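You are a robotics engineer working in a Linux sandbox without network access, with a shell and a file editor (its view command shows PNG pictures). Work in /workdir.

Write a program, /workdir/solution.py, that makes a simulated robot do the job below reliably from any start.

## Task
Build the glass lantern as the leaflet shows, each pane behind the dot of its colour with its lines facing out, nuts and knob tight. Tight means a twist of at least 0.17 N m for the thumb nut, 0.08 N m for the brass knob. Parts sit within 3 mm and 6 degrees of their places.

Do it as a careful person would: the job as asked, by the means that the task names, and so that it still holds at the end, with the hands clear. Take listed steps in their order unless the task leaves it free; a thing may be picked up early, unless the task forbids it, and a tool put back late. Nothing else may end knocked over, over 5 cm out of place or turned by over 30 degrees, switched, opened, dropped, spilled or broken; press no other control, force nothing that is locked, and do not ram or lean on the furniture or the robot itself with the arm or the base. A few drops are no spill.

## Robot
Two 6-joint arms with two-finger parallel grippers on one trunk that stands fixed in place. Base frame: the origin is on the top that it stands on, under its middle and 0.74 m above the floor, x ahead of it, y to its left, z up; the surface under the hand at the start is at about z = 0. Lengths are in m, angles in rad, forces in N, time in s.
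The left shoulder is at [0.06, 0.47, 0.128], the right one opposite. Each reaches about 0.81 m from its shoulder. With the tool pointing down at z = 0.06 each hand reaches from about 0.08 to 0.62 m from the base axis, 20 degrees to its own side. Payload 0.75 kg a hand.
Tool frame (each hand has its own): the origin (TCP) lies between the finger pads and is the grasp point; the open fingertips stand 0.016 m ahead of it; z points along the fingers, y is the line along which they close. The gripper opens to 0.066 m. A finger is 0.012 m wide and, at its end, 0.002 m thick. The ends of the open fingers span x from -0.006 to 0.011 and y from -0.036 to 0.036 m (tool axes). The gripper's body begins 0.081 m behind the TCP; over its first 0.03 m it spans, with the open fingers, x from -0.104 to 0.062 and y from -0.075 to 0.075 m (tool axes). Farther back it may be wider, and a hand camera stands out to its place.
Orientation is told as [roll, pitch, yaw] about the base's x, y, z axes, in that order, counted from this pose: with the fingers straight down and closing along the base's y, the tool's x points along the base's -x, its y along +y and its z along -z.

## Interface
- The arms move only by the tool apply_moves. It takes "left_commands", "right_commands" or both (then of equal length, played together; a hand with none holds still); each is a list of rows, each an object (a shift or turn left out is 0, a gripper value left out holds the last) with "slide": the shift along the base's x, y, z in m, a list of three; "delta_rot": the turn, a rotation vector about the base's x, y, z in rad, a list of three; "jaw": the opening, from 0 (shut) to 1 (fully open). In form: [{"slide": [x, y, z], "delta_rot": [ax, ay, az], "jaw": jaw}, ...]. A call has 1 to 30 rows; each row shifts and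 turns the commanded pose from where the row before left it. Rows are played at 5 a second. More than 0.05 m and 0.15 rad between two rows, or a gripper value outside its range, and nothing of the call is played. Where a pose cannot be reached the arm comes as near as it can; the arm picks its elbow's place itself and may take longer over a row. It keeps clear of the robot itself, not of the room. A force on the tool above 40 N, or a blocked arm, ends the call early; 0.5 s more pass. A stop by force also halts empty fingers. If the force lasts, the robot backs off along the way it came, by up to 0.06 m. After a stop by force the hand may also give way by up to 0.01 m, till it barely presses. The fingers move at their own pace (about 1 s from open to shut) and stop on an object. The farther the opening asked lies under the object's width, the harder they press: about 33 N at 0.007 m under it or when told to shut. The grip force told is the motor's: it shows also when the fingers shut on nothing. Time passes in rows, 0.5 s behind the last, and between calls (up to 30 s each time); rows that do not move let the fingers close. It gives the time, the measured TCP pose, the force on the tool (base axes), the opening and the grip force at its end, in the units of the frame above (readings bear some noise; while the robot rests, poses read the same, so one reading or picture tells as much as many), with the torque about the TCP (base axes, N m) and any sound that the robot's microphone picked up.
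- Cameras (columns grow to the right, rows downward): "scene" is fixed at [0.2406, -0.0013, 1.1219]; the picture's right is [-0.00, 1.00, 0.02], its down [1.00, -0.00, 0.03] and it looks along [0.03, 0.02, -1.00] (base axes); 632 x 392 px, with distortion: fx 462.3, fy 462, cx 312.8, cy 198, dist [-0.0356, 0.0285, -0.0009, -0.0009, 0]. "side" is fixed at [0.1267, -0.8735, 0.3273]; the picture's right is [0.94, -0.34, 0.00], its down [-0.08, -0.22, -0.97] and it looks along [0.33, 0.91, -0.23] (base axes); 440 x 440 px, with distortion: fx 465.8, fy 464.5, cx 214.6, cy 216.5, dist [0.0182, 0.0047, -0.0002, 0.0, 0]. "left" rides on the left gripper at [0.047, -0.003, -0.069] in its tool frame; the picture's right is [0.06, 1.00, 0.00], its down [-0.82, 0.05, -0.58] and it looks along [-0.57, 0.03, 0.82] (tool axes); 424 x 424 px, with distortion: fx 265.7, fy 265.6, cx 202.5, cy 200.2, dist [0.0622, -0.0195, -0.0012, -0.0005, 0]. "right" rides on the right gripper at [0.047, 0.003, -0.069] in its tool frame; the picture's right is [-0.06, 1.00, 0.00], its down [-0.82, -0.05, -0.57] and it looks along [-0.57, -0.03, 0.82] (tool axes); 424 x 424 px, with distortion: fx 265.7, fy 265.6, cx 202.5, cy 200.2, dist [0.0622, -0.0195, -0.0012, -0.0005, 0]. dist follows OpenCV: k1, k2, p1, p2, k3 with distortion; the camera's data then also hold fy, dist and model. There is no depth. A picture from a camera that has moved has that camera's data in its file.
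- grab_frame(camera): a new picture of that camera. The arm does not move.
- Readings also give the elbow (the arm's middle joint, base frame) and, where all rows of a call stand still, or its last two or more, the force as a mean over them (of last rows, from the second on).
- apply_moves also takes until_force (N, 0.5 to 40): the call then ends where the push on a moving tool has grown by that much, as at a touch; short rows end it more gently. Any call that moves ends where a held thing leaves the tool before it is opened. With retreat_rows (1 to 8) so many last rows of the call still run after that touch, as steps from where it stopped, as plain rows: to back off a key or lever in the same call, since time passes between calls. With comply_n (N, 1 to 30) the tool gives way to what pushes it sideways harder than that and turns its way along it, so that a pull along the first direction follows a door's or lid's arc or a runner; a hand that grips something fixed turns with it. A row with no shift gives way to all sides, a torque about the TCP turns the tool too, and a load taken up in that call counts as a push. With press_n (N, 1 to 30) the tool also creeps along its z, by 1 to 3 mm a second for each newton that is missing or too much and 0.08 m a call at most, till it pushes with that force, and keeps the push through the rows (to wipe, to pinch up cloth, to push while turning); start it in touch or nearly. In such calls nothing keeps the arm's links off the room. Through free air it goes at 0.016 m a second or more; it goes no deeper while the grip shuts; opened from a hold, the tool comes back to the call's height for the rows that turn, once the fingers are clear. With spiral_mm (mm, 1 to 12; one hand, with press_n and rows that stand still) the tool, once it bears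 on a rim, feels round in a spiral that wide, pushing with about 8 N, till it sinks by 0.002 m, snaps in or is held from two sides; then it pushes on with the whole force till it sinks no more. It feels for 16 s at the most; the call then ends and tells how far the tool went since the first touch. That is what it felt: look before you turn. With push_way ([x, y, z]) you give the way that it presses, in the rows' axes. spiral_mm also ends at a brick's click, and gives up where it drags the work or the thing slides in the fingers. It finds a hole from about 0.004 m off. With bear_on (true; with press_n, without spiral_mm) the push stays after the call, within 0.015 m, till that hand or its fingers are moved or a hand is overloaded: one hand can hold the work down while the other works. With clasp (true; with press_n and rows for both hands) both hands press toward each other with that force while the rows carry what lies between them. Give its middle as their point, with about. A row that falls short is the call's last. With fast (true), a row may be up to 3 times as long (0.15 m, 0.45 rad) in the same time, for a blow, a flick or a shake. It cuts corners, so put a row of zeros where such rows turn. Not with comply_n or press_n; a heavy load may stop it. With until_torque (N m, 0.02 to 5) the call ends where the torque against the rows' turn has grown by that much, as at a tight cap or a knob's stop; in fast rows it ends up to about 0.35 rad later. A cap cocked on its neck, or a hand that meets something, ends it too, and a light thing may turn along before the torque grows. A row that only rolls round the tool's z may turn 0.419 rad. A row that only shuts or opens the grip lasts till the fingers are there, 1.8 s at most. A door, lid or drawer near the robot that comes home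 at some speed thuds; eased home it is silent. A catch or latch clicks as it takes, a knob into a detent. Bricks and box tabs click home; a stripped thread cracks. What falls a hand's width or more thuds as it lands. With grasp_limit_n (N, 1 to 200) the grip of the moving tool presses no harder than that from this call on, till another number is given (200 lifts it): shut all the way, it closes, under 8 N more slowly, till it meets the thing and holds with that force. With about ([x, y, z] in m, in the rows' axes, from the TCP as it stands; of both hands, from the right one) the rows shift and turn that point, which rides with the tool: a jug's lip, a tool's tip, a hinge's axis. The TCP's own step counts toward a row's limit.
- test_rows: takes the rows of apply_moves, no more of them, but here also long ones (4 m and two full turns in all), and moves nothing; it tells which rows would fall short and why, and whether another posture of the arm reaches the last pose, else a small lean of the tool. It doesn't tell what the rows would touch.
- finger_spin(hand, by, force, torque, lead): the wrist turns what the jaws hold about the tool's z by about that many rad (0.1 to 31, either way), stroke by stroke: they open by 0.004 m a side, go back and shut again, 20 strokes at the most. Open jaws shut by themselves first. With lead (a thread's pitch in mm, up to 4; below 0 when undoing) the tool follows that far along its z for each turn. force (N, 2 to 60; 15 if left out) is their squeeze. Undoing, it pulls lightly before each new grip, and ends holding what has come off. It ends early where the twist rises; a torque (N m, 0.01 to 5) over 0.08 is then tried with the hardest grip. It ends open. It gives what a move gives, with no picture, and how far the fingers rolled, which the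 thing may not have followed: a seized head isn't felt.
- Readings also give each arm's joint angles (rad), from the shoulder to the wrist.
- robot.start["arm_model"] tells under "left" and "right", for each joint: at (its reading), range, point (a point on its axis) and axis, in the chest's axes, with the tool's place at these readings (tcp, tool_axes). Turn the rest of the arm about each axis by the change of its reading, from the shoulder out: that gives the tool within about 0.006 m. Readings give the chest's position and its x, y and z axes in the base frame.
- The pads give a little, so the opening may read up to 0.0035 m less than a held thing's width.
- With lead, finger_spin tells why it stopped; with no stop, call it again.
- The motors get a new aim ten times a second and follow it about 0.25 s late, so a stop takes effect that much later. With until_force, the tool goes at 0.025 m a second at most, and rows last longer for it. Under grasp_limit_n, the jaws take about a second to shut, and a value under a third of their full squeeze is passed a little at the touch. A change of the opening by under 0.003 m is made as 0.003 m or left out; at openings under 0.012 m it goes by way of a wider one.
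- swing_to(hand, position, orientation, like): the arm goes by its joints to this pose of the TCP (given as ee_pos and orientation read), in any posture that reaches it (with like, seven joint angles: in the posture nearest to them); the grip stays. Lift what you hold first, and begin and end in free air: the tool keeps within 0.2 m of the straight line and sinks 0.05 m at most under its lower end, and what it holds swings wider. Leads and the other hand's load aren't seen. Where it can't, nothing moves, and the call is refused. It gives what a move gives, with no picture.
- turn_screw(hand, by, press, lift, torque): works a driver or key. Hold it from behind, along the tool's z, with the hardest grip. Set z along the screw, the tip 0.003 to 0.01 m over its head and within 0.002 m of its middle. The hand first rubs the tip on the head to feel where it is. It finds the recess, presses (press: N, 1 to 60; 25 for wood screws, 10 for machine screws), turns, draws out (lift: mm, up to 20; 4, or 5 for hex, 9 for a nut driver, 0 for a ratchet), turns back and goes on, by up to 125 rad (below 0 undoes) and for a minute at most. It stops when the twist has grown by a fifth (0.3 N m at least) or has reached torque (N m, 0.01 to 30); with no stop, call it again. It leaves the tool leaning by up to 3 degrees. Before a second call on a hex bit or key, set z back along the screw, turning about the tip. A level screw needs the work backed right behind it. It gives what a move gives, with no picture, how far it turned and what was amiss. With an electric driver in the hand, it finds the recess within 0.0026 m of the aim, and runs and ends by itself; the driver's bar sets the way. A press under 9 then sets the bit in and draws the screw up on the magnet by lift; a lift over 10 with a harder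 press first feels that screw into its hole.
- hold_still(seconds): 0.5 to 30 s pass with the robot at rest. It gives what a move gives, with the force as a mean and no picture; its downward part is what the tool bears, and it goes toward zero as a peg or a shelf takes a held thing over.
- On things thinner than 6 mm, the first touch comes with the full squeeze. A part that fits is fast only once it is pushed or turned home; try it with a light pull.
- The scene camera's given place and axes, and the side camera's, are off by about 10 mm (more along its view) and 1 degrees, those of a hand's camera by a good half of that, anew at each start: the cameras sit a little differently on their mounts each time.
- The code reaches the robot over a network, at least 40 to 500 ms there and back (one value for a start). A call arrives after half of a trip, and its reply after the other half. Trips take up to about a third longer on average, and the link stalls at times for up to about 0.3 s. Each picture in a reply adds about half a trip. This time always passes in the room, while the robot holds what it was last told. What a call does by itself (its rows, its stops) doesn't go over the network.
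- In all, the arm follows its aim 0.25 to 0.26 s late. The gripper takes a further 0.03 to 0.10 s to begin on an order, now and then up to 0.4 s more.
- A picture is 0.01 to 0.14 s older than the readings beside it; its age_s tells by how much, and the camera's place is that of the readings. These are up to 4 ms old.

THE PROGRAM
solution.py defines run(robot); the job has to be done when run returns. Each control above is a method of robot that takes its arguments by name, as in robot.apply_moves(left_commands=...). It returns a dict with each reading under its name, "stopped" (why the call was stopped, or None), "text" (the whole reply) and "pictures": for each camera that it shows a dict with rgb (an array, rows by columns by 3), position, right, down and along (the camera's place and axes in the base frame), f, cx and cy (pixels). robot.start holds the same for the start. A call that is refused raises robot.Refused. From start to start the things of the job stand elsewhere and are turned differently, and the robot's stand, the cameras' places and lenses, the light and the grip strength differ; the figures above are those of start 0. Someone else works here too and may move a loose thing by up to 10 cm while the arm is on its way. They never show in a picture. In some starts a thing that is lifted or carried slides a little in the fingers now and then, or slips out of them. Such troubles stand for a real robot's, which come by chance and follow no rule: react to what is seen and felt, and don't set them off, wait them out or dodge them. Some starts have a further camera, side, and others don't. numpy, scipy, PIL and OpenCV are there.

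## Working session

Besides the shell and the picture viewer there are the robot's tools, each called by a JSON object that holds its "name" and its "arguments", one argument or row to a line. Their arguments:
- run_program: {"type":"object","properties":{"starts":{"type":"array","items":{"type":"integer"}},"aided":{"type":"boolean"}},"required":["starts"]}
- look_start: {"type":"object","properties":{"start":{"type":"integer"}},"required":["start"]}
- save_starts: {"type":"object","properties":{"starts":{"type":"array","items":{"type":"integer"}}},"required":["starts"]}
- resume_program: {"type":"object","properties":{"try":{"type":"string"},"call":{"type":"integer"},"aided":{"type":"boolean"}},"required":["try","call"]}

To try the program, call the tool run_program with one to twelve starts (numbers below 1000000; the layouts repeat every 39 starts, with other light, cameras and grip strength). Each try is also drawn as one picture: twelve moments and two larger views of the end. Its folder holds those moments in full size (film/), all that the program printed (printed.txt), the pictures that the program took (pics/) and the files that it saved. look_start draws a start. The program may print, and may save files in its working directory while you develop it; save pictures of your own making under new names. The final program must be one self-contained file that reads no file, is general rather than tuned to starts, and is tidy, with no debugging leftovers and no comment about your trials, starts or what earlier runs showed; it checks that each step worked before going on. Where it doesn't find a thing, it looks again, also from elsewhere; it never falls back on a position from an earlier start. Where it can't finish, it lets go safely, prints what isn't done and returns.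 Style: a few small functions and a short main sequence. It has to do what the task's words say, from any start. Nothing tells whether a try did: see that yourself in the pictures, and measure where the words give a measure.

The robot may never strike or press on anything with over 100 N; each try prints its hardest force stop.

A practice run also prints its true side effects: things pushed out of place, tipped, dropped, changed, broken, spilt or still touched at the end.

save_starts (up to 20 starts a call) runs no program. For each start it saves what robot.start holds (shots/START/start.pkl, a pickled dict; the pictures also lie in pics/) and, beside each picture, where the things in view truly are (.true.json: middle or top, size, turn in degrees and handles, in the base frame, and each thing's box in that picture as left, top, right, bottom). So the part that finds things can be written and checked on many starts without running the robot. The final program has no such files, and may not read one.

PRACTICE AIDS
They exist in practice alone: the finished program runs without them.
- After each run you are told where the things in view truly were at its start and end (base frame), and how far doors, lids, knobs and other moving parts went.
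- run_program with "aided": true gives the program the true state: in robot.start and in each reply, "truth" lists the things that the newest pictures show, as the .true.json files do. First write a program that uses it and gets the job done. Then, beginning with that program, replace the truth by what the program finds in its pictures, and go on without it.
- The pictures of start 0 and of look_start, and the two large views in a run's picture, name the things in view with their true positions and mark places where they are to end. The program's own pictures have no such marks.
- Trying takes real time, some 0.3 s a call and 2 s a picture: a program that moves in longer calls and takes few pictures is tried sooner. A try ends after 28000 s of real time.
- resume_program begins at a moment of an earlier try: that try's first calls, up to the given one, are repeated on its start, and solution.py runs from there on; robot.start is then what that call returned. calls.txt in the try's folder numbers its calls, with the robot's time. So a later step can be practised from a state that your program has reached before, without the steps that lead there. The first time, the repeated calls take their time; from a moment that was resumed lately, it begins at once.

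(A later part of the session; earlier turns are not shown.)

```bash
cd /workdir && cat src/g_find.py; cat dev/hooks.py; cat dev/dev.py; cat dev/t1.py; cat build.sh; cat tmp/p.sh
```

```text
# ---------------------------------------------------------------- finding things

Look = collections.namedtuple("Look", "count levels top radius tint share")
LOOKS = {
    "base": Look(1, [0], 0.017, BASE_RADIUS, (-0.12, -0.2, -0.8), 0.6),
    "ring": Look(1, [0, 0.016], RING_HEIGHT, RING_RADIUS, (0.15, -0.05, -0.8), 0.4),
    "post": Look(6, [0, 0.014], POST_HEIGHT, 0.012, (0.19, -0.03, -1.15), 0.5),
    "pane": Look(6, [0.012], PANE_HEIGHT, 0.003, None, 0.47),
    "cap": Look(1, [0], 0.0075, 0.034, (0.55, 0.3, -0.6), 0.55),
    "candle": Look(1, [0], 0.0485, 0.02, (-0.13, -0.19, 0.2), 0.5),
    "cup": Look(1, [0], 0.032, 0.0235, (-0.06, -0.09, -0.14), 0.33),
    "nut": Look(3, [0, 0.014], 0.012, 0.0125, (0.05, 0.4, -0.15), 0.55),
    "knob": Look(1, [0], 0.02, 0.0125, (0.09, 0.45, -0.35), 0.55),
}
BRASS = ("nut", "knob")
SLANTS = {"nut": 0.6, "knob": 0.25}
HUES = {"red": -0.1, "orange": 0.95, "yellow": 1.55, "green": 2.2, "blue": -2.05, "purple": -1.2}
LEAFLET = (0.19, 0.42, 0.21)


def wood_tint(view):
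    """The tint of the table top in a view: that of the brighter half of what it shows at table level."""
    cells = CELLS[20:260:4, 20:-20:4].reshape(-1, 3)
    uv = view.project(cells[view.shows(cells)])
    if len(uv) < 20:
        uv = np.argwhere(view.unhidden[::8, ::8] > 0.9)[:, ::-1] * 8
    tints = tint_of(sample(view.image, uv[None])[0])
    return np.median(tints[tints[:, 2] >= np.median(tints[:, 2])], axis=0)


class Survey:
    """Views from above, laid over each other on level planes: what is at a plane's height comes out sharp."""

    def __init__(self, views):
        self.views, self.layers = views, {}
        for view in views:
            view.wood = wood_tint(view)

    def from_above(self, height):
        """For each view: its picture on the plane, and how well it sees each cell."""
        cells = cv2.resize(CELLS, None, fx=0.2, fy=0.2, interpolation=cv2.INTER_AREA) + height * Z
        for view in self.views:
            ray = view.pose[:3, 3] - cells
            weight = 0.09 * ray[..., 2] ** 4 / norm(ray, axis=2) ** 6
            maps = cv2.resize(np.dstack([view.project(cells), weight]).astype(np.float32), CELLS.shape[1::-1])
            yield view, sample(view.image, maps), maps[..., 2] * sample(view.unhidden, maps).clip(0, 1)

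    def layer(self, height):
        """The mean grain and the mean tint, against the wood's, on a plane."""
        if height not in self.layers:
            total, weights = 0, 0.02
            for view, image, weight in self.from_above(height):
                total = total + np.dstack([grain_of(image, 0.3), tint_of(image) - view.wood]) * weight[..., None]
                weights = weights + weight
            self.layers[height] = np.split(total / weights[..., None], [2], axis=2)
        return self.layers[height]

    def covered(self):
        """The cells where the views agree that something other than the bare table is seen."""
        odd, weights = 0, 0.002
        for view, image, weight in self.from_above(0.004):
            red, green, bright = np.moveaxis(cv2.GaussianBlur(tint_of(image) - view.wood, (0, 0), 1), -1, 0)
            odd = odd + weight * ((abs(red - 0.25 * green) > 0.06) | (abs(green - 0.1) > 0.27) | (bright < -0.8))
            weights = weights + weight
        return odd > 0.6 * weights

    def nearest(self, point, count):
        """The views that show a point best."""
        views = [view for view in self.views if view.shows(point[None])[0] and norm(view.pose[:3, 3] - point) < 0.65]
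        return sorted(views, key=lambda view: norm((view.pose[:3, 3] - point) * [1.5, 1.5, 1]))[:count]

    def tints(self, points):
        """The tints of some neighbouring points in each of the nearest views."""
        views = [view for view in self.nearest(points.mean(0), 9) if view.shows(points).all()][:5]
        return np.array([tint_of(sample(view.image, view.project(points)[None])[0]) - view.wood for view in views]
                        or [0 * points])


def votes(grain, outline, yaws=(0,)):
    """For each cell, how much of a level outline lies on edges when its origin is there, and at which yaw."""
    size, maps = int(norm(outline[:, :2], axis=1).max() / CELL) + 2, []
    for yaw in yaws:
        kernels = np.zeros((2, 2 * size + 1, 2 * size + 1), np.float32)
        points, normals = (outline[:, i:i + 3] @ rot(Z * yaw).T for i in (0, 6))
        for (x, y, _), (nx, ny, _) in zip((points / CELL).round().astype(int) + size, normals):
            kernels[:, x, y] += np.array([ny * ny - nx * nx, 2 * nx * ny]) / len(outline)
        maps.append(sum(cv2.filter2D(grain[..., i].copy(), -1, kernels[i], borderType=cv2.BORDER_CONSTANT) for i in (0, 1)))
    return np.max(maps, axis=0), np.array(yaws)[np.argmax(maps, axis=0)]


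def disc_mean(image, radius):
    disc = cv2.getStructuringElement(cv2.MORPH_ELLIPSE, (2 * int(radius / CELL) + 1,) * 2).astype(np.float32)
    return cv2.filter2D(image, -1, disc / disc.sum())


def peaks(score, count):
    spots = np.argwhere(score == ndimage.maximum_filter(score, 17))
    return [tuple(spot) for spot in spots[np.argsort(-score[tuple(spots.T)])[:count]]]


def proposals(survey, kind, count, more_levels=()):
    """Likely poses of a kind of part, the likeliest first, each with its score."""
    look, found = LOOKS[kind], []
    for level in look.levels + list(more_levels):
        grain, tint = survey.layer(level + look.top)
        if kind == "pane":
            top = np.vstack([segment(side * Y - 0.028 * X, side * Y + 0.028 * X, Y, 28) for side in (0.003, -0.003)])
            score, yaw = votes(grain, top, np.arange(0, np.pi, np.pi / 30))
            score += 0.4 * norm(disc_mean(tint, 0.002)[..., :2], axis=2).clip(0, 0.7)
        else:
            score, yaw = votes(grain, circle(look.radius, 0, 120))
            score -= norm((disc_mean(tint, 0.8 * look.radius) - look.tint) * [1, 0.7, 0.4], axis=2)
        found += [(score[spot], upright(CELLS[spot] + level * Z, yaw[spot])) for spot in peaks(score, count)]
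    return sorted(found, key=lambda pair: -pair[0])[:count]


def has_hole(survey, T, top):
    """Whether the middle of a brass part's top is much darker than the rest of it."""
    spots = np.vstack([circle(r, top, 8)[:, :3] for r in (0.0007, 0.002, 0.0035, 0.007)])
    brightness = survey.tints(carry(T, spots))[..., 2]
    return np.median(np.median(brightness[:, 24:], axis=1) - brightness[:, :24].min(1)) > 0.55


def is_clear(survey, T, top):
    """Whether the wood's own colour shows through a part."""
    red, _, bright = np.median(survey.tints(carry(T, circle(0.014, top, 12)[:, :3])), axis=(0, 1))
    return -0.2 < red < 0.06 and bright > -0.6


def groove_mark(view, T):
    """How clearly a groove shows in a post's top where its pose has none."""
    corners = np.array([(-0.0107, 0.0035), (-0.006, 0.0035), (-0.006, -0.0035), (-0.0107, -0.0035)])
    corners, steps = np.c_[corners, np.full(4, POST_HEIGHT)], []
    for a, b in zip(corners, corners[1:]):
        wall, across = np.linspace(a, b, 6)[1:-1], 0.0013 * np.cross(b - a, Z) / norm(b - a)
        sides = tint_of(sample(view.image, view.project(carry(T, np.array([wall + across, wall - across]))))).mean(1)
        steps.append(norm(sides[0] - sides[1]))
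    return np.sqrt(steps).mean()


def groove_turn(sights):
    """The turn that puts both grooves of a post right, given views with poses that have at least one right."""
    return min((0, 2 * SIXTH, -2 * SIXTH), key=lambda turn: sum(groove_mark(view, T @ upright(0 * Z, turn)) for view, T in sights))


def best_fit(views, part, starts):
    """Fits a resting part to the views from each start. Gives the best pose, and each view's own pose and share."""
    freedom = [0.003, 0.003, 0.002, FIXED, FIXED, 0.2 if part.handling.turns or part.lying else FIXED]
    T = max((fit(views, part, T, freedom, pose(T[:3, 3]), (4, 3, 2)) for T in starts), key=lambda x: x[1])[0]
    return T, *zip(*[fit([view], part, T, [0.0015] * 3 + [FIXED] * 3, spans=(3, 2, 2))[:2] for view in views])


def examine(survey, kind, T):
    """Fits a standing part to the nearest views; gives its pose and the share of its outline that they show."""
    views = survey.nearest(carry(T, LOOKS[kind].top * Z), 4)
    yaws = {"post": np.arange(12) * np.pi / 6, "ring": np.arange(20) * SIXTH / 20}.get(kind, [0])
    T, poses, shares = best_fit(views, Part(kind, T), [T @ upright(0 * Z, yaw) for yaw in yaws])
    if kind == "post":
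        T = T @ upright(0 * Z, groove_turn(list(zip(views, poses))))
    return T, np.mean(shares) * is_genuine(survey, kind, T, np.mean(shares))


def examine_lying(survey, kind, T):
    """The same for a part that has fallen on its side."""
    look = LOOKS[kind]
    views = survey.nearest(carry(T, look.top * Z), 4)
    toppled = pose(0.012 * Z, rot(Y * np.pi / 2)) @ pose(-0.6 * look.top * Z)
    levels = [ROOF] if T[2, 3] > EAVES else look.levels
    starts = [upright([*T[:2, 3], level], yaw) @ toppled for level in levels for yaw in np.arange(16) * np.pi / 8]
    starts = [scan(views, SHAPES[kind], start, [0.009, 0.009, 0], count=1)[0] for start in starts]
    T, _, shares = best_fit(views, Part(kind, toppled), starts)
    return T, np.mean(shares)


def is_genuine(survey, kind, T, share):
    """Tells a part whose outline fits by this share from the things that look like it."""
    top = LOOKS[kind].top
    if kind not in BRASS:
        return kind != "cup" or is_clear(survey, T, top)
    if share < LOOKS[kind].share or has_hole(survey, T, top) != (kind == "nut"):
        return False
    return share > 0.8 or all(examine_lying(survey, other, T)[1] < share for other in BRASS)


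def find_parts(bench, survey, kind, examine, strictness):
    """Looks for the missing parts of a kind wherever nothing else is known to be; for brass ones also on the top ring."""
    look, found, parts = LOOKS[kind], [], bench.loose(kind)
    wanted, roof = look.count - len(bench.seated(kind)), [ROOF] * len(bench.seated("ring")) * (kind in BRASS)
    for score, T in proposals(survey, kind, 4 * look.count + 8, roof) if len(parts) < wanted else ():
        middle = carry(T, look.top / 2 * Z)
        vacant = all(solid.distance(middle) > 0.004 for solid in bench.obstacles())
        if score > -0.05 and vacant and (apart(T, bench.base.pose) < BASE_RADIUS) == (T[2, 3] > EAVES):
            T, share = examine(survey, kind, T) if survey.nearest(carry(T, look.top * Z), 1) else (T, 0)
            doubt = 0.25 * sum(apart(T, spot) < 0.015 for spot in bench.letdowns)
            found += [(share + score / 2 - doubt, T)] if share > strictness * look.share else []
    for _, T in sorted(found, key=lambda pair: -pair[0]):
        if len(parts) < wanted and all(apart(T, part.pose) > 0.02 for part in parts):
            parts.append(Part(kind, T))
            bench.parts.append(parts[-1])


def name_colours(tints, names):
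    """Gives each of the tints another of the names, by its hue."""
    misfit = [[abs(wrap(bearing(tint) - HUES[name])) ** 2 for name in names] for tint in tints]
    return [names[index] for index in linear_sum_assignment(misfit)[1]]


def pane_colours(survey, panes, names):
    tops = segment([-0.02, 0, PANE_HEIGHT], [0.02, 0, PANE_HEIGHT], Y, 9)[:, :3]
    return name_colours([np.median(survey.tints(carry(pane.pose, tops)), axis=(0, 1)) for pane in panes], names)


def lines_on(view, T):
    """How clearly thin upright lines show near the top of the face that looks along a pane's y axis."""
    face = np.arange(-0.023, 0.0231, 0.0005)[:, None, None] * X + 0.003 * Y + np.arange(0.076, 0.092, 0.002)[:, None] * Z
    profile = np.log(sample(view.image, view.project(carry(T, face))).clip(0) + 20).mean((1, 2))
    return np.sort(np.abs(profile - ndimage.median_filter(profile, 17, mode="nearest")))[-8:].mean()


def read_dots(survey, base):
    spot = circle(0.003, BASE_TOP, 6)[:, :3]
    tints = [np.median(survey.tints(carry(base.pose, spot + 0.08 * heading(k * SIXTH))), axis=(0, 1)) for k in range(6)]
    return name_colours(tints, COLOURS)


def rod_lengths(survey, base):
    """For each rod, how clearly it goes on above the height of the short ones."""
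    scores = np.zeros(6)
    for view, k in itertools.product(survey.views, range(6)):
        stretch = Shape(lambda eye: flanks([(0.003, 0.134), (0.003, 0.141)], eye, 4, at=RODS[k]))
        _, uv, normal, _ = outline_in(view, stretch, base.pose)
        for (u, v), (nx, ny) in zip(uv.round().astype(int), normal):
            scores[k] += view.grain[v, u] @ [nx * nx - ny * ny, 2 * nx * ny]
    return scores


def landmarks(bench, *without):
    """The parts by whose edges the lantern is told, and the solids of all the others."""
    marks = [part for part in bench.built if part.kind in ("base", "post", "ring", "cap") and part not in without]
    return marks, solids_of(part for part in bench.parts if part not in marks + list(without))


def find_lantern(bench, survey):
    """Finds anew where the base stands with all that is built on it."""
    yaw, trials = bearing(bench.base.pose[:3, 0]), []
    spots = [bench.base.pose] + [T for _, T in proposals(survey, "base", 4)]
    for turn, spot in itertools.product(np.array([0, 1, -1, 2, -2, 3]) * SIXTH / 7, spots):
        bench.shift_lantern(upright(spot[:3, 3], yaw + turn) @ inv(bench.base.pose))
        views, (marks, others) = survey.nearest(carry(spot, 0.05 * Z), 5), landmarks(bench)
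        if views:
            body = Body(bench.built, bench.base.pose, [0.01, 0.01, 0.001, FIXED, FIXED, 0.1])
            hits, _ = adjust(views, marks, [body], (8, 5, 3, 3), others)
            trials.append((share_of(np.concatenate(hits)), bench.base.pose))
            if trials[-1][0] > 0.6:
                break
    bench.shift_lantern(max(trials, key=lambda trial: trial[0])[1] @ inv(bench.base.pose))


def find_wall(survey):
    """The wall behind the table: the last long straight edge across it."""
    edge = np.vstack([segment(0.25 * side * Y, 0.52 * side * Y, X, 100) for side in (1, -1)])
    score, yaw = (values[:, len(CELLS[0]) // 2] for values in votes(survey.layer(0)[0], edge, np.arange(-4, 5) * 0.007))
    row = np.argmax(score * (CELLS[:, 0, 0] > 0.62))
    return box((0, 0.1), (-1, 1), (0, 0.7)).at(upright(CELLS[row, 0, 0] * X, yaw[row]))


def find_leaflet(survey):
    """The leaflet's stand, a tent whose foot is a rectangle of white card."""
    depth, width, height = LEAFLET
    grain, tint = survey.layer(0)
    foot = np.vstack([segment(-width / 2 * Y, width / 2 * Y, X, 200)] + [
        segment(side * Y, side * Y + depth * X, Y, 80) for side in (width / 2, -width / 2)])
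    score, yaw = votes(grain, foot, np.arange(-0.3, 0.301, 0.015))
    card = cv2.boxFilter((tint[..., 1] < -0.15) * (tint[..., 2] > -0.6) * 1.0, -1, (int(width / CELL), 40), anchor=(-1, 0))
    spot = peaks(score + 0.5 * card, 1)[0]
    tent = Solid([(x, y, z) for x, z in ((0, 0), (depth, 0), (0.65 * depth, height)) for y in (-width / 2, width / 2)])
< truncated lines 279-290 >
...und_):
    """Where a hand goes to look over its half of the table; each round looks from somewhat other places."""
    inward = -np.sign(arm.shoulder[1])
    fan = np.array([76, 50, 24, -2]) - 9 * (round_ % 2)
    stations = [(0.42, 0.29, 0, a) for a in fan] + [(0.2, 0.29, 0, a) for a in fan[::-1]] + [(0.47, 0.29, 2.5, a) for a in fan]
    stations += [(0.23, 0.22, 2.7, a) for a in fan[::-1]]
    swing = -0.35 * (round_ % 3)
    return [arm.within_reach(pose(arm.shoulder * [1, 1, 0] + radius * heading(inward * np.radians(angle)) + height * Z,
                                  tool_axes(inward * (np.radians(angle) + turn + swing))))
            for radius, height, turn, angle in stations]


def take_stock(bench):
    """Looks over the whole table, and finds anew every part that is not yet in its place."""
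    views = []
    for arm in bench.arms:
        for T in survey_poses(arm, bench.surveys):
            if arm.reaches(T) and gap(hand(T, OPEN), bench.fixtures) > 0.02:
                travel(bench, arm, T, opening=OPEN)
                views.append(snap(arm))
    bench.surveys += 1
    read_table(bench, Survey(views))


def read_table(bench, survey):
    bench.walls = [find_wall(survey), find_leaflet(survey)]
    bench.parts = bench.built
    find_lantern(bench, survey)
    for kind in LOOKS:
        find_parts(bench, survey, kind, examine, 0.8)
    for kind in BRASS:
        find_parts(bench, survey, kind, examine_lying, 1.1)
    if bench.loose("pane"):
        left = [colour for colour in COLOURS if colour not in [pane.colour for pane in bench.seated("pane")]]
        for pane, colour in zip(bench.loose("pane"), pane_colours(survey, bench.loose("pane"), left)):
            pane.colour = colour
    bench.clutter = find_clutter(bench, survey)


# ================================================================ DEV
import pickle, base64, traceback, time, copy, zlib
np.set_printoptions(precision=4, suppress=True, linewidth=170)
LOG = []; REPLIES = []; CALLS = [0]
MM = np.array([1e3, 1e3, 1e3, 57.3, 57.3, 57.3])


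class Proxy:
    def __init__(s, robot):
        s._r = robot; s.start = robot.start; s.Refused = robot.Refused

    def __getattr__(s, name):
        if name.startswith('__'): raise AttributeError(name)
        f = getattr(s._r, name)

        def call(**kw):
            r = f(**kw); CALLS[0] += 1
            q = dict(r); q['pictures'] = {k: dict(p, rgb=cv2.imencode('.png', p['rgb'])[1]) for k, p in (r.get('pictures') or {}).items()}
            REPLIES.append((CALLS[0], name, kw, q))
            if r.get('stopped'): print('  [%d] STOP' % CALLS[0], name, r['stopped'])
            return r
        return call


def note(kind, **kw):
    LOG.append(dict(kind=kind, call=CALLS[0], **kw))


def dump(robot):
    pickle.dump(dict(log=LOG, replies=REPLIES, start=dict(robot.start)), open('log.pkl', 'wb'))


def truth(robot, word):
    return [(np.array(t['centre']), np.radians(t['yaw']), t['name']) for t in robot.start['truth'] if word in t['name']]


class _P(pickle.Pickler):
    def persistent_id(s, o):
        if isinstance(o, Proxy): return 'robot'
        if isinstance(o, type) and o.__name__ in ('Arm', 'Part', 'View', 'Bench', 'Solid', 'Shape') and globals().get(o.__name__) is o: return 'class ' + o.__name__
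        if isinstance(o, np.ndarray) and o.size > 20000: return 'none'
        return None


def checkpoint(name, state):
    import io
    f = io.BytesIO(); _P(f).dump(state); note('checkpoint', name=name, blob=zlib.compress(f.getvalue()))
    print('== checkpoint', name, 'call', CALLS[0])


def restore(robot, blob):
    import io
    u = pickle.Unpickler(io.BytesIO(zlib.decompress(blob)))
    u.persistent_load = lambda k: robot if k == 'robot' else None if k == 'none' else globals()[k[6:]]
    return u.load()


import sys as _sys
SKIP = globals().get('SKIP', ())
_O = {k: globals()[k] for k in 'run snap refit line_up plan spot_base read_table roll tighten find_lantern lane_for install shift_part study_base see_seated leave recover close_in adjust post_watcher lines_on match'.split()}


def err(G, T):
    return (np.r_[T[:3, 3] - G[:3, 3], six_of(T @ inv(G))[3:]] * MM).round(1)


def force(a):
    return np.round(a.reply[a.side + '_ft_force'], 1)


def snap(arm):
    v = _O['snap'](arm); note('view', tag=_sys._getframe(1).f_code.co_name, side=arm.side, q=arm.q, pose=v.pose, tcp=arm.tcp, opening=arm.opening); v.entry = LOG[-1]
    return v


def caller(n=2):
    f = _sys._getframe(n)
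    while f.f_code.co_name in ('see_seated', 'is_seated', 'see_offset', '<lambda>', 'match'): f = f.f_back
    return f.f_code.co_name


def refit(bench, views, part, *a, **k):
    T, share = _O['refit'](bench, views, part, *a, **k); tag = _sys._getframe(1).f_code.co_name[4:] + '/' + caller(3)
    n = [len(outline_in(view, part.shape, T, solids_of(p for p in bench.parts if p is not part))[0]) for view in views]
    note('fit', tag=tag, what=part.kind, T0=part.pose, T=T, share=share, n=n, view=views[0].entry, args=a, parts=[(p.kind, p.pose) for p in bench.parts if p is not part])
    print('  %d fit %s %s %.2f n%s' % (CALLS[0], tag, part.kind, share, n), *err(part.pose, T))
    return T, share


def adjust(views, parts, *a, **k):
    hits, H = _O['adjust'](views, parts, *a, **k); LAST[:] = hits
    return hits, H
LAST = []


def match(bench, views, body):
    part = body.things[0]; T0, B0, W0 = part.pose, bench.base.pose, views[1].pose; before = [(p.kind, p.pose, p.seated) for p in bench.parts]
    try: return _O['match'](bench, views, body)
    finally:
        S = locate(bench, part.seat); s, t = offset_of(part, S); hits = np.concatenate(LAST[1:]); M = upright(carry(S, part.seat.entry * Z))
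        note('match', tag=caller(), what=part.kind, name=part.seat.name, index=bench.parts.index(part), before=before, after=[(p.kind, p.pose, p.seated) for p in bench.parts], W0=W0, body=body[1:], seat=S, entry=part.seat.entry,
             views=[v.entry for v in views], poses=[v.pose for v in views], blinds=[[b.planes for b in v.blinds] for v in views], share=share_of(LAST[0]), lshare=share_of(hits))
        print('  %d M %s %.2f/%d L %.2f/%d' % (CALLS[0], caller(), share_of(LAST[0]), len(LAST[0]), share_of(hits), len(hits)), 'off', *(s * 1e3).round(1), '%.1f' % np.degrees(t), 'tilt', *err(S, part.pose)[3:5],
              '| part', *err(T0, part.pose)[:3], '| base', *err(B0, bench.base.pose)[[0, 1, 2, 5]], '| cam', *err(M, views[1].pose @ inv(W0) @ M)[:3])


def post_watcher(bench, arm, part):
    t = time.time(); _O['post_watcher'](bench, arm, part); w = bench.watcher; d = carry(locate(bench, part.seat), part.seat.entry * Z) - (w.tcp @ w.mount)[:3, 3]
    print('  %d WATCH %s d %.3f dip %.2f skew %.2f along %.2f lean %.2f' % (CALLS[0], w.side, norm(d), -np.arcsin(d[2] / norm(d)), wrap(bearing(d) - w.radial(part.pose[:3, 3])), heading(bearing(d)) @ arm.tcp[:3, 0], norm(lean_of(w.tcp))), '(%.1fs)' % (time.time() - t))


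_feel = feel_down
def feel_down(arm, seat):
    ok = _feel(arm, seat); print('  %d FEEL' % CALLS[0], ok, *err(seat, arm.held.pose), force(arm)); return ok


def lines_on(view, T):
    m = _O['lines_on'](view, T); print('  %d LINES %.3f facing %.0f' % (CALLS[0], m, np.degrees(bearing(T[:3, 1])))); note('lines', view=view.entry, T=T, mark=m)
    return m


def spot_base(view, guess):
    T, share, H = _O['spot_base'](view, guess); print('  %d spot %.2f' % (CALLS[0], share), *err(guess, T), 'at', T[:2, 3].round(3))
    note('fit', tag='spot', what='base', T0=guess, T=T, share=share, n=0, view=view.entry, parts=[])
    return T, share, H


def study_base(bench):
    _O['study_base'](bench); print('%d STUDIED' % CALLS[0], bench.base.pose[:2, 3], '%.0f' % np.degrees(bearing(bench.base.pose[:3, 0])), bench.dots)
    note('cal', cal=[(a.offsets, a.mount, a.bracket) for a in bench.arms], base=bench.base.pose)


def read_table(bench, survey):
    t = time.time()
    note('survey', views=[v.entry for v in survey.views], seated=[(p.kind, p.pose, p.colour) for p in bench.parts if p.seated]); e = LOG[-1]
    _O['read_table'](bench, survey)
    e['found'] = [(p.kind, p.pose, p.colour) for p in bench.parts if not p.seated]
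    print('%d STOCK' % CALLS[0], {k: len(bench.loose(k)) + len(bench.seated(k)) - l.count for k, l in LOOKS.items() if len(bench.loose(k)) + len(bench.seated(k)) != l.count} or 'complete', '%.0fs' % (time.time() - t),
          *['%s(%d,%d,%d)' % (p.kind + 'L' * int(p.lying), *p.pose[:3, 3] * 1e3) for p in bench.parts if not p.seated and p.kind not in ('post', 'pane')])


def line_up(bench, arm, probe):
    h = _O['line_up'](bench, arm, probe); seat = arm.held.seat; S = locate(bench, seat); s, t = offset_of(arm.held, S)
    print('  %d LINED probe' % CALLS[0], probe[:2].round(1), 'off', ((s - Z * seat.entry) * 1e3).round(2), 'turn %.1f' % np.degrees(t), 'tilt', err(S, arm.held.pose)[3:5], force(arm))
    return h


def plan(bench, part, *a):
    t = time.time(); w = _O['plan'](bench, part, *a)
    if w.arm: print('  %d plan %s %s %s cost %.2f lean %.2f q5 %.2f -> %.2f  (%.1fs)' % (CALLS[0], part.kind, part.colour or '', w.arm.side, w.cost, w.hold[2, 0], w.arm.joints(part.pose @ w.hold)[5], w.arm.joints(w.seat @ w.hold)[5], time.time() - t))
    else: print('  %d plan none' % CALLS[0], part.kind)
    return w


def roll(arm, angle, push, **k):
    q, T = arm.q, arm.tcp; ok = _O['roll'](arm, angle, push, **k)
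    if angle: print('  %d roll %.2f did %.2f' % (CALLS[0], angle, arm.q[5] - q[5]), 'moved', ((arm.tcp - T)[:3, 3] * 1e3).round(1), 'torque %.2f' % arm.reply[arm.side + '_wrist_torque'][2], force(arm), arm.opening)
    return ok


def tighten(arm, stroke, thread):
    c, T, q0, ok = CALLS[0], arm.tcp, arm.q[5], None
    try: ok = _O['tighten'](arm, stroke, thread); return ok
    finally: print('  %d TIGHT' % CALLS[0], ok, 'push %.0f did %.2f/%.2f' % (thread.push, arm.q[5] - q0, stroke), 'moved', *((arm.tcp - T)[:3, 3] * 1e3).round(1), 'w %.1f' % (arm.opening * 1e3), 'M', *['%.0f' % (100 * q[arm.side + '_wrist_torque'][2]) for n, _, _, q in REPLIES[c + 1:]])


def find_lantern(bench, survey):
    T = bench.base.pose; t = time.time(); _O['find_lantern'](bench, survey); print('  %d LANTERN' % CALLS[0], *err(T, bench.base.pose), '%.0fs' % (time.time() - t))


def close_in(bench, arm, part, hold, *a):
    try: _O['close_in'](bench, arm, part, hold, *a)
    finally: print('  %d grip %s opening %.4f' % (CALLS[0], part.kind, arm.opening), 'off', *err(np.eye(4), inv(part.pose @ hold) @ arm.tcp)[:3], 'h %.1f' % (offset_of(part, locate(bench, part.seat))[0][2] * 1e3) if part.seated else '')


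def see_seated(bench, arm, part):
    share = _O['see_seated'](bench, arm, part)
    if _sys._getframe(2).f_code.co_name == 'leave':
        s, t = offset_of(part, locate(bench, part.seat)); print('%d RESULT' % CALLS[0], part.seat.name, (s * 1e3).round(1), '%.1f deg, share %.2f' % (np.degrees(t), share))
    return share


def lane_for(bench):
    l = _O['lane_for'](bench); print('%d LANE' % CALLS[0], l[0, :2].round(3), l[10, :2].round(3), l[-1, :2].round(3), 'over %.3f -> %.3f' % (overreach(bench, l[0]), overreach(bench, l[-1])), 'room %.3f' % (bench.room(l, *[p for p in bench.parts if p.pose[2, 3] < .006]).min() - BASE_RADIUS))
    return l


def shift_part(bench, way):
    part = way.part; p = part.pose[:2, 3].copy(); _O['shift_part'](bench, way); print('%d SHIFTED' % CALLS[0], part.kind, 'lying' * int(part.lying), p.round(3), part.pose[:2, 3].round(3))


_settle = settle
def settle(bench, arm, part):
    print('%d SETTLE' % CALLS[0], part.seat.name); _settle(bench, arm, part)


def install(bench, seat):
    if seat.kind in SKIP: return
    print('%d ----' % CALLS[0], seat.name); _O['install'](bench, seat)


def recover(bench, *a):
    print('%d RECOVER' % CALLS[0]); _O['recover'](bench, *a)


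def run(robot):
    robot = Proxy(robot)
    try: _O['run'](robot)
    except Exception: traceback.print_exc(file=_sys.stdout, limit=-4)
    dump(robot)
    print('%d END' % CALLS[0], ' ' * 1500)


_feel = feel_down
def feel_down(arm, seat):
    ok = _feel(arm, seat); print('  %d FEEL' % CALLS[0], ok, *err(seat, arm.held.pose), force(arm)); return ok


def lay(bench, part):
    arm = bench.nearer_arm(part.pose); hold = hold_of(part.kind, 0, 0.85, 0.011)
    toppled = pose(0.012 * Z, rot(Y * np.pi / 2)) @ pose(-0.6 * LOOKS[part.kind].top * Z)
    cost = lambda T: strain(arm, T @ hold, 0.03) + crowding(bench, arm, part, T @ hold, 0.047)
    part.pose = min(turns_on(part.pose, part, 12), key=cost)
    seats = sorted([upright(part.pose[:3, 3] * [1, 1, 0], y) @ toppled for y in np.arange(12) * np.pi / 6], key=cost)
    print('LAY', part.kind, cost(part.pose), cost(seats[0]))
    take(bench, Plan(0, arm, part, hold, seats[0]))
    try: set_down(bench, arm, seats[0]); print('LAID BUT SEEN STANDING')
    except Trouble as t: print('laid:', t)


def attempt(bench, f, *a):
    try: f(bench, *a); return True
    except Trouble as t:
        print('%d Trouble:' % CALLS[0], t); free_hands(bench)
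        for arm in bench.arms:
            if arm.held: put_away(bench, arm)
        take_stock(bench)


def back(bench, seat):
    print('%d ---- back' % CALLS[0], seat.name); fetch(bench, seat); arm = bench.builder
    travel(bench, arm, over_seat(bench, arm, 0.15)); free_hands(bench); put_away(bench, arm)


def run(robot):
    robot = Proxy(robot)
    try:
        bench = Bench(robot); persist(bench, place_base); seats = seats_of(bench.dots)
        for kind in BRASS:
            part = min(bench.loose(kind), key=lambda p: p.pose[2, 3]); arm = bench.nearer_arm(part.pose)
            print('%d ---- lay' % CALLS[0], kind)
            if attempt(bench, shift_part, part, lambda s: 10 * abs(arm.span(s) - 0.42) + 10 * (0.09 - bench.room(s, part)).clip(0)): attempt(bench, lay, part)
        take_stock(bench)
        for kind in BRASS:
            for part in bench.loose(kind):
                if part.lying: print('%d ---- stand' % CALLS[0], kind); attempt(bench, shift_part, part, stretch_of(bench.nearer_arm(part.pose)))
        for seat in seats[8:12] + [seats[2], seats[14]]: attempt(bench, back, seat)
        withdraw(bench)
    except Exception: traceback.print_exc(file=_sys.stdout, limit=-4)
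    dump(robot); print('%d END' % CALLS[0], ' ' * 1500)
#!/bin/bash
# usage: build.sh [dev files...]   (no argument: the final program)
cd /workdir; cat src/*.py "$@" > solution.py; python3 -m py_compile solution.py && wc -l solution.py
p () { awk -v a=$2 -v b=$3 '{n=$1; gsub(/[\[\]]/,"",n); if (n+0>=a && n+0<=b || $1=="Trouble:" && last>=a && last<=b) print; if (n+0>0) last=n+0}' runs/${R:-027}_start$1/printed.txt | sed 's/(the readings.*//; s/; the commanded.*//; s/ \+/ /g; s/ -0\.0\b/ 0/g; s/ 0\.0\b/ 0/g; s/ fit / /; s/ | base.*//' | cut -c1-${W:-130}; }
o () { grep -E "^[0-9]+ (RESULT|RECOVER|END)|Trouble|STOP|LEAVE|Not done" runs/${R:-027}_start$1/printed.txt | sed 's/; the commanded.*//; s/ \+/ /g; s/ deg, share//; s/RESULT //' | cut -c1-110 | tr '\n' ';'; echo; }
```

```bash
cd /workdir && cat src/d_shapes.py | sed -n 60,126p; grep -n "NUT_BY_FACES" src/*.py dev/*.py
```

```text
def pane_outline(eye):
    """The lined face looks along the pane's y axis."""
    lines, top = [], PANE_HEIGHT * Z
    for side in (1, -1):
        face, end = side * 0.003 * Y, side * 0.029 * X
        for level in (0 * Z, top):
            lines.append(segment(level + face - 0.028 * X, level + face + 0.028 * X, side * Y, 16))
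            lines.append(segment(level + end - 0.002 * Y, level + end + 0.002 * Y, side * X, 4))
        lines += [segment(end + edge, end + edge + top, side * X, 12) for edge in (face, -face)]
    return np.vstack(lines)


def ring_outline(eye):
    lines = [rim(RING_RADIUS, 0.0006, RING_HEIGHT - 0.0006, eye, 160), rim(RING_BORE, RING_HEIGHT, 0, eye, 60)]
    return np.vstack(lines + [circle(0.0036, RING_HEIGHT, 16, 1, rod) for rod in RODS])


def cup_outline(eye):
    foot = circle(0.0242, 0, 36)
    return np.vstack([foot[foot[:, 6:9] @ eye > 0.025], circle(0.025, 0.032, 36), circle(0.0219, 0.032, 36),
                      circle(0.022, 0.0055, 36), flanks([(0.0242, 0), (0.025, 0.032)], eye, 8)])


def turned_shape(profiles, circles):
    """A shape from convex (radius, height) profiles and its sharp rims as (radius, height)."""
    rims = [circle(r, z, 12 + int(r * 900)) for r, z in circles]
    return Shape(lambda eye: np.vstack(rims + [flanks(profile, eye, 8) for profile in profiles]),
                 *[lathe(profile, sides=16) for profile in profiles])


SHAPES = {
    "base": Shape(base_outline, lathe([(BASE_RADIUS, 0), (BASE_RADIUS, BASE_TOP - 0.0033)], sides=24),
                  *[lathe([(0.003, BASE_TOP), (0.003, top)], rod, 6) for rod, top in zip(RODS, ROD_TOPS)]),
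    "cup": Shape(cup_outline, lathe([(0.0242, 0), (0.025, 0.032)], sides=16), clear=True),
    "candle": turned_shape([[(0.02, 0), (0.02, 0.0485)]], [(0.02, 0), (0.02, 0.0485)]),
    "post": Shape(post_outline, lathe([(0.012, 0), (0.012, POST_HEIGHT)])),
    "pane": Shape(pane_outline, box((-0.029, 0.029), (-0.003, 0.003), (0, PANE_HEIGHT))),
    "ring": Shape(ring_outline, lathe([(RING_RADIUS, 0), (RING_RADIUS, RING_HEIGHT)], sides=36), clear=True),
    "nut": turned_shape([[(0.0125, 0), (0.0125, 0.012)]], [(0.0125, 0), (0.0125, 0.012), (0.003, 0.012)]),
    "cap": turned_shape([[(0.034, 0.006), (0.034, 0.0075)], [(0.0213, 0), (0.0213, 0.0267)],
                         [(0.026, 0.0267), (0.003, 0.0376)], [(0.003, 0.0376), (0.003, 0.0445)]],
                        [(0.034, 0.0075), (0.026, 0.0267)]),
    "knob": turned_shape([[(0.0085, 0), (0.0085, 0.0105)], [(0.0125, 0.0105), (0.0125, 0.023), (0.001, 0.0295)]],
                         [(0.0085, 0), (0.0125, 0.0105), (0.0125, 0.023)]),
}


class Part:
    def __init__(self, kind, T, colour=None):
        self.kind, self.pose, self.colour = kind, T, colour
        self.shape, self.handling = SHAPES[kind], HANDLING.get(kind)
        self.seated, self.lying = kind == "base", T[2, 2] < 0.3
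        self.seat, self.refuges, self.watched_from = None, (), []

    @property
    def radius(self):
        return norm(self.shape.solids[0].points[:, :2], axis=1).max()

    @property
    def solids(self):
        return [solid.at(self.pose) for solid in self.shape.solids]


def solids_of(parts):
    return [solid for part in parts for solid in part.solids]
src/h_handle.py:18:NUT_BY_FACES = Handling(0.012, 0.026, 0.006, 0.011, 33, 0, 0)
src/h_handle.py:32:    if handling is NUT_BY_FACES:
src/h_handle.py:50:    slant = np.pi / 2 if part.handling is NUT_BY_FACES else SLANTS[part.kind] if part.lying else 0
src/h_handle.py:240:    part.lying, part.handling = part.handling is NUT_BY_FACES, HANDLING[part.kind]
src/h_handle.py:310:        part.handling = NUT_BY_FACES
```

```bash
cd /workdir && cat src/c_vision.py | sed -n 1,200p; sed -n 1,60p src/d_shapes.py
```

```text
# ---------------------------------------------------------------- pictures

def camera_pose(picture):
    axes = np.array([picture["right"], picture["down"], picture["along"]]).T
    return pose(picture["position"], Rotation.from_matrix(axes).as_matrix())


def sample(image, uv):
    uv = uv.astype(np.float32)
    return cv2.remap(image, uv[..., 0], uv[..., 1], cv2.INTER_CUBIC, borderMode=cv2.BORDER_REPLICATE)


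def grain_of(image, faint):
    """How clearly an edge runs through each pixel, as a vector at twice the angle of its normal."""
    smooth = np.log(cv2.GaussianBlur(image.clip(0), (0, 0), 0.7) + 40)
    gx, gy = (cv2.Sobel(smooth, cv2.CV_32F, *order) for order in ((1, 0), (0, 1)))
    xx, yy, xy = (cv2.transform(a * b, np.ones((1, 3))) for a, b in ((gx, gx), (gy, gy), (gx, gy)))
    return np.dstack([xx - yy, 2 * xy]) / (xx + yy + faint)[..., None]


def tint_of(rgb):
    """Red over green, green over blue, and brightness, as logarithms."""
    return np.log(rgb.clip(0) + 12) @ np.array([[1, 0, 0], [-1, 1, 1], [0, -1, 0]], np.float32)


class View:
    """A picture with its lens, its camera's pose and, in the camera's frame, the fingers that hide some of it."""

    def __init__(self, picture):
        self.image = picture["rgb"].astype(np.float32)
        self.focal = np.array([picture["f"], picture.get("fy", picture["f"])])
        self.centre = np.array([picture["cx"], picture["cy"]])
        self.distortion = np.array(picture.get("dist", np.zeros(5)), float)
        self.pose = camera_pose(picture)
        self.blinds = []

    def project(self, points):
        p = carry(inv(self.pose), points)
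        x, y = np.moveaxis(p[..., :2] / np.maximum(p[..., 2:], 1e-3), -1, 0).clip(-3, 3)
        k1, k2, p1, p2, k3 = self.distortion
        r = np.minimum(x * x + y * y, 2)
        bulge = 1 + r * (k1 + r * (k2 + r * k3))
        return self.centre + self.focal * np.stack([x * bulge + 2 * p1 * x * y + p2 * (r + 2 * x * x),
                                                    y * bulge + 2 * p2 * x * y + p1 * (r + 2 * y * y)], -1)

    def rays(self, uv):
        flat = cv2.undistortPoints(((uv - self.centre) / self.focal).reshape(-1, 1, 2), np.eye(3), self.distortion)
        return np.c_[flat.reshape(-1, 2), np.ones(len(flat))] @ self.pose[:3, :3].T

    def grain(self):
        return cv2.GaussianBlur(grain_of(self.image, 0.1), (0, 0), 1.2)

    def unhidden(self):
        """A mask of the pixels that the blinds leave free."""
        height, width = self.image.shape[:2]
        uv = np.stack(np.meshgrid(np.arange(2.0, width, 4), np.arange(2.0, height, 4)), -1)
        free = self.shows(self.pose[:3, 3] + self.rays(uv)).reshape(uv.shape[:2]).astype(np.float32)
        return cv2.resize(cv2.erode(free, np.ones((3, 3))), (width, height))

    def frames(self, uv):
        return ((uv > 3) & (uv < np.array(self.image.shape[1::-1]) - 4)).all(-1)

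    def shows(self, points, others=()):
        seen, local = self.frames(self.project(points)), carry(inv(self.pose), points)
        for solid in self.blinds:
            seen[seen] = ~solid.hides(local[seen], 0 * Z, 0.0015)
        for solid in others:
            seen[seen] = ~solid.hides(points[seen], self.pose[:3, 3], 0.0005)
        return seen


# An outline is an array with a row for each point on an edge: the point, the edge's direction, a direction
# across it, and whether the picture gets brighter (1) or darker (-1) that way, or may do either (0).

def circle(radius, height, count, change=0, at=np.zeros(3)):
    angles = (np.arange(count) + 0.5) * 2 * np.pi / count
    out = heading(angles)
    return np.c_[at + radius * out + height * Z, heading(angles + np.pi / 2), out, np.full(count, change)]


def segment(a, b, across, count, change=0):
    a, b = np.array(a, float), np.array(b, float)
    share = (np.arange(count)[:, None] + 0.5) / count
    return np.c_[a + share * (b - a), np.tile(np.r_[(b - a) / norm(b - a), across, change], (count, 1))]


def flanks(profile, eye, count, change=0, at=np.zeros(3)):
    """The silhouette of a body of revolution."""
    lines, eye = [np.zeros((0, 10))], eye - at
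    for (r0, z0), (r1, z1) in zip(profile, profile[1:]):
        cosine = (r0 + (r1 - r0) * (eye[2] - z0) / (z1 - z0 + 1e-9)) / (norm(eye[:2]) + 1e-9)
        for side in (1, -1) if abs(cosine) < 1 else ():
            out = heading(bearing(eye) + side * np.arccos(cosine))
            lines.append(segment(at + r0 * out + z0 * Z, at + r1 * out + z1 * Z, out, count, change))
    return np.vstack(lines)


def outline_in(view, shape, T, others=()):
    """What a view shows of a shape's outline at a pose: points, pixels, normals and brightness changes."""
    eye = carry(inv(T), view.pose[:3, 3])
    outline = shape.outline(eye)
    for solid in () if shape.clear else shape.solids:
        outline = outline[~solid.hides(outline[:, :3], eye, -0.0002)]
    outline = outline[view.shows(carry(T, outline[:, :3]), others)]
    points = carry(T, outline[:, :3])
    uv = view.project(points)
    along, across = (view.project(points + 1e-4 * outline[:, i:i + 3] @ T[:3, :3].T) - uv for i in (3, 6))
    normal = along[:, ::-1] * [1, -1] / (norm(along, axis=1, keepdims=True) + 1e-12)
    normal *= np.where((normal * across).sum(1) < 0, -1, 1)[:, None]
    spread = norm(along, axis=1) * norm(points - view.pose[:3, 3], axis=1) > 0.12e-4 * view.focal[0]
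    return points[spread], uv[spread], normal[spread], outline[spread, 9]


def nearest_edges(view, uv, normal, change, span):
    """For each pixel, how far along its normal the likeliest edge lies, and how clear that edge is."""
    steps = np.arange(-span - 1, span + 1.01, 0.5)
    line = uv[:, None] + steps[:, None] * normal[:, None]
    profile = sum(sample(view.image, line + side * normal[:, None, ::-1] * [1, -1]) for side in (-1, 0, 1)) / 3
    slope = profile[:, 2:] - profile[:, :-2]
    strength = norm(slope, axis=2) * (change[:, None] * slope.sum(2) >= 0)
    strength *= 100 / (profile[:, 1:-1].max(2).clip(0) + 40)
    before, peak, after, steps = strength[:, :-2], strength[:, 1:-1], strength[:, 2:], steps[2:-2]
    score = np.minimum(peak, 25) * ((peak >= before) & (peak > after)) * np.exp(-(steps / span) ** 2)
    best = np.arange(len(uv)), score.argmax(1)
    bend = np.minimum(before[best] - 2 * peak[best] + after[best], -1e-6)
    clarity = np.clip((peak[best] - 3) / 12, 0, 1) * (score[best] > 0)
    return (steps[best[1]] + 0.25 * (before[best] - after[best]) / bend) * (clarity > 0), clarity


# A body is a list of parts or views that move as one, with the expected error along and about a frame's axes.
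Body = collections.namedtuple("Body", "things frame freedom")
FIXED = 1e-5


def edge_terms(view, part, bodies, others, span):
    """For each point seen of a part's outline: how the bodies' motions shift it, and the nearest edge."""
    points, uv, normal, change = outline_in(view, part.shape, part.pose, others)
    if not len(points):
        return np.zeros((0, 6 * len(bodies) + 2))
    pull = np.stack([((view.project(points + 1e-5 * axis) - uv) * normal).sum(1) / 1e-5 for axis in (X, Y, Z)], 1)
    slopes = [((part in things) - (view in things)) * slope @ frame[:3, :3]
              for things, frame, _ in bodies for slope in (pull, np.cross(points - frame[:3, 3], pull))]
    return np.column_stack(slopes + list(nearest_edges(view, uv, normal, change, span)))


def adjust(views, parts, bodies, spans=(8, 5, 3, 2, 2), others=()):
    """Moves the bodies till the parts' outlines lie on the edges in the views.

    Gives for each part how well each of its points has met an edge, and the information matrix."""
    prior = np.diag(np.concatenate([body.freedom for body in bodies]) ** -2)
    bodies, x = list(bodies), np.zeros(len(prior))
    for span in spans:
        solids = {part: part.solids for part in parts} if len(parts) > 1 else {}
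        screens = [[solid for other in solids if other is not part for solid in solids[other]] for part in parts]
        terms = [np.vstack([edge_terms(view, part, bodies, screen + list(others), span) for view in views])
                 for part, screen in zip(parts, screens)]
        rows = np.vstack(terms)
        J, offset, clarity, dx = rows[:, :-2], rows[:, -2], rows[:, -1], 0 * x
        for _ in range(4):
            weight = 2 * clarity / (1 + (3 * (offset - J @ dx) / span) ** 2) ** 2
            information = J.T @ (J * weight[:, None]) + prior
            dx = np.linalg.solve(information, J.T @ (weight * offset) - prior @ x)
        x += dx
        for index, (body, step) in enumerate(zip(bodies, dx.reshape(-1, 6))):
            bodies[index] = body._replace(frame=body.frame @ motion(step))
            for thing in body.things:
                thing.pose = bodies[index].frame @ inv(body.frame) @ thing.pose
    return [(np.abs(rows[:, -2] - rows[:, :-2] @ dx) < 1) * np.sqrt(rows[:, -1]) for rows in terms], information


def share_of(hits):
    return hits.sum() / max(len(hits), 10)


def fit(views, part, T, freedom, frame=None, spans=(8, 5, 3, 2, 2), others=()):
    """The pose near T that fits a part to the views, the share of its outline found and the information matrix."""
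    part = copy.copy(part)
    part.pose = T
    hits, information = adjust(views, [part], [Body([part], T if frame is None else frame, freedom)], spans, others)
    return part.pose, share_of(hits[0]), information


def scan(views, shape, T, reach, others=(), count=4):
    """The shifts of a pose, up to the reach along each axis, that put most of the outline on edges."""
    step = min(3 * norm(view.pose[:3, 3] - carry(T, shape.solids[0].middle)) / view.focal[0] for view in views)
    axes = [np.linspace(-r, r, 1 + 2 * min(int(r / step + 0.5), 16)) * (r > step / 2) for r in reach]
    shifts = np.stack(np.meshgrid(*axes, indexing="ij"), -1)
    score = np.zeros(shifts.shape[:3])
    for view in views:
        points, _, normal, _ = outline_in(view, shape, T, others)
        for point, (nx, ny) in list(zip(points, normal))[::1 + len(points) // 150]:
            u, v = np.moveaxis(view.project(point + shifts).round().astype(int), -1, 0)
            grain = view.grain[v.clip(0, len(view.grain) - 1), u.clip(0, view.grain.shape[1] - 1)]
            score += grain @ [nx * nx - ny * ny, 2 * nx * ny]
    peaks = score == ndimage.maximum_filter(score, 3)
    return [pose(shift) @ T for shift in shifts[peaks][np.argsort(-score[peaks])[:count]]]


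# ---------------------------------------------------------------- the parts

COLOURS = ["red", "orange", "yellow", "green", "blue", "purple"]
BASE_RADIUS, BASE_TOP, RAIL_TOP = 0.0954, 0.02, 0.0246
POST_HEIGHT, PANE_HEIGHT, RING_HEIGHT = 0.106, 0.1, 0.008
EAVES = BASE_TOP + POST_HEIGHT
ROOF = EAVES + RING_HEIGHT
RING_RADIUS, RING_BORE, ROD_CIRCLE = 0.088, 0.03, 0.072
PANE_CIRCLE = ROD_CIRCLE * np.cos(SIXTH / 2)
RODS = [ROD_CIRCLE * heading((k + 0.5) * SIXTH) for k in range(6)]
ROD_TOPS = [0.131, 0.143] * 3


class Shape:
    def __init__(self, outline, *solids, clear=False):
        self.outline, self.solids, self.clear = outline, solids, clear


def rim(radius, near, far, eye, count, change=0):
    """A circle that lies at one height on the eye's side, and at another beyond."""
    line = circle(radius, far, count, change)
    line[line[:, 6:9] @ eye > radius, 2] = near
    return line


def base_outline(eye):
    lines = [rim(BASE_RADIUS, 0.0017, BASE_TOP - 0.0033, eye, 90, 1)]
    for k in range(6):
        out, along = heading(k * SIXTH), heading(k * SIXTH + np.pi / 2)
        lines.append(circle(0.0096, BASE_TOP + 0.0003, 14, -1, 0.08 * out))
        for side in (1, -1):
            middle = (PANE_CIRCLE + side * 0.002) * out + RAIL_TOP * Z
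            lines.append(segment(middle - 0.026 * along, middle + 0.026 * along, side * out, 8, -1))
    return np.vstack(lines)


def rods_outline(eye):
    lines = [base_outline(eye)]
    for rod, top in zip(RODS, ROD_TOPS):
        lines += [flanks([(0.003, 0.03), (0.003, 0.122)], eye, 8, at=rod), circle(0.0021, top, 6, at=rod),
                  flanks([(0.003, 0.126), (0.003, top - 0.001)], eye, int((top - 0.124) / 0.002), at=rod)]
    return np.vstack(lines)


def post_outline(eye):
    """The grooves open a sixth of a turn to either side of the post's x axis."""
    skin = np.vstack([circle(0.012, POST_HEIGHT, 40), circle(0.012, 0, 24),
                      flanks([(0.012, 0), (0.012, POST_HEIGHT)], eye, 20)])
    lines, top = [circle(0.0034, POST_HEIGHT, 14, 1)], POST_HEIGHT * Z
    for angle in (SIXTH, -SIXTH):
        out, along = heading(angle), heading(angle + np.pi / 2)
        skin = skin[skin[:, 6:9] @ out < 0.95]
        lines.append(segment(0.006 * out - 0.003 * along + top, 0.006 * out + 0.003 * along + top, out, 6))
        for wall in (0.0035 * along, -0.0035 * along):
            lines.append(segment(0.0067 * out + wall + top, 0.011 * out + wall + top, -wall / norm(wall), 6))
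            lines.append(segment(0.0115 * out + wall, 0.0115 * out + wall + top, -wall / norm(wall), 6))
    return np.vstack(lines + [skin])
```

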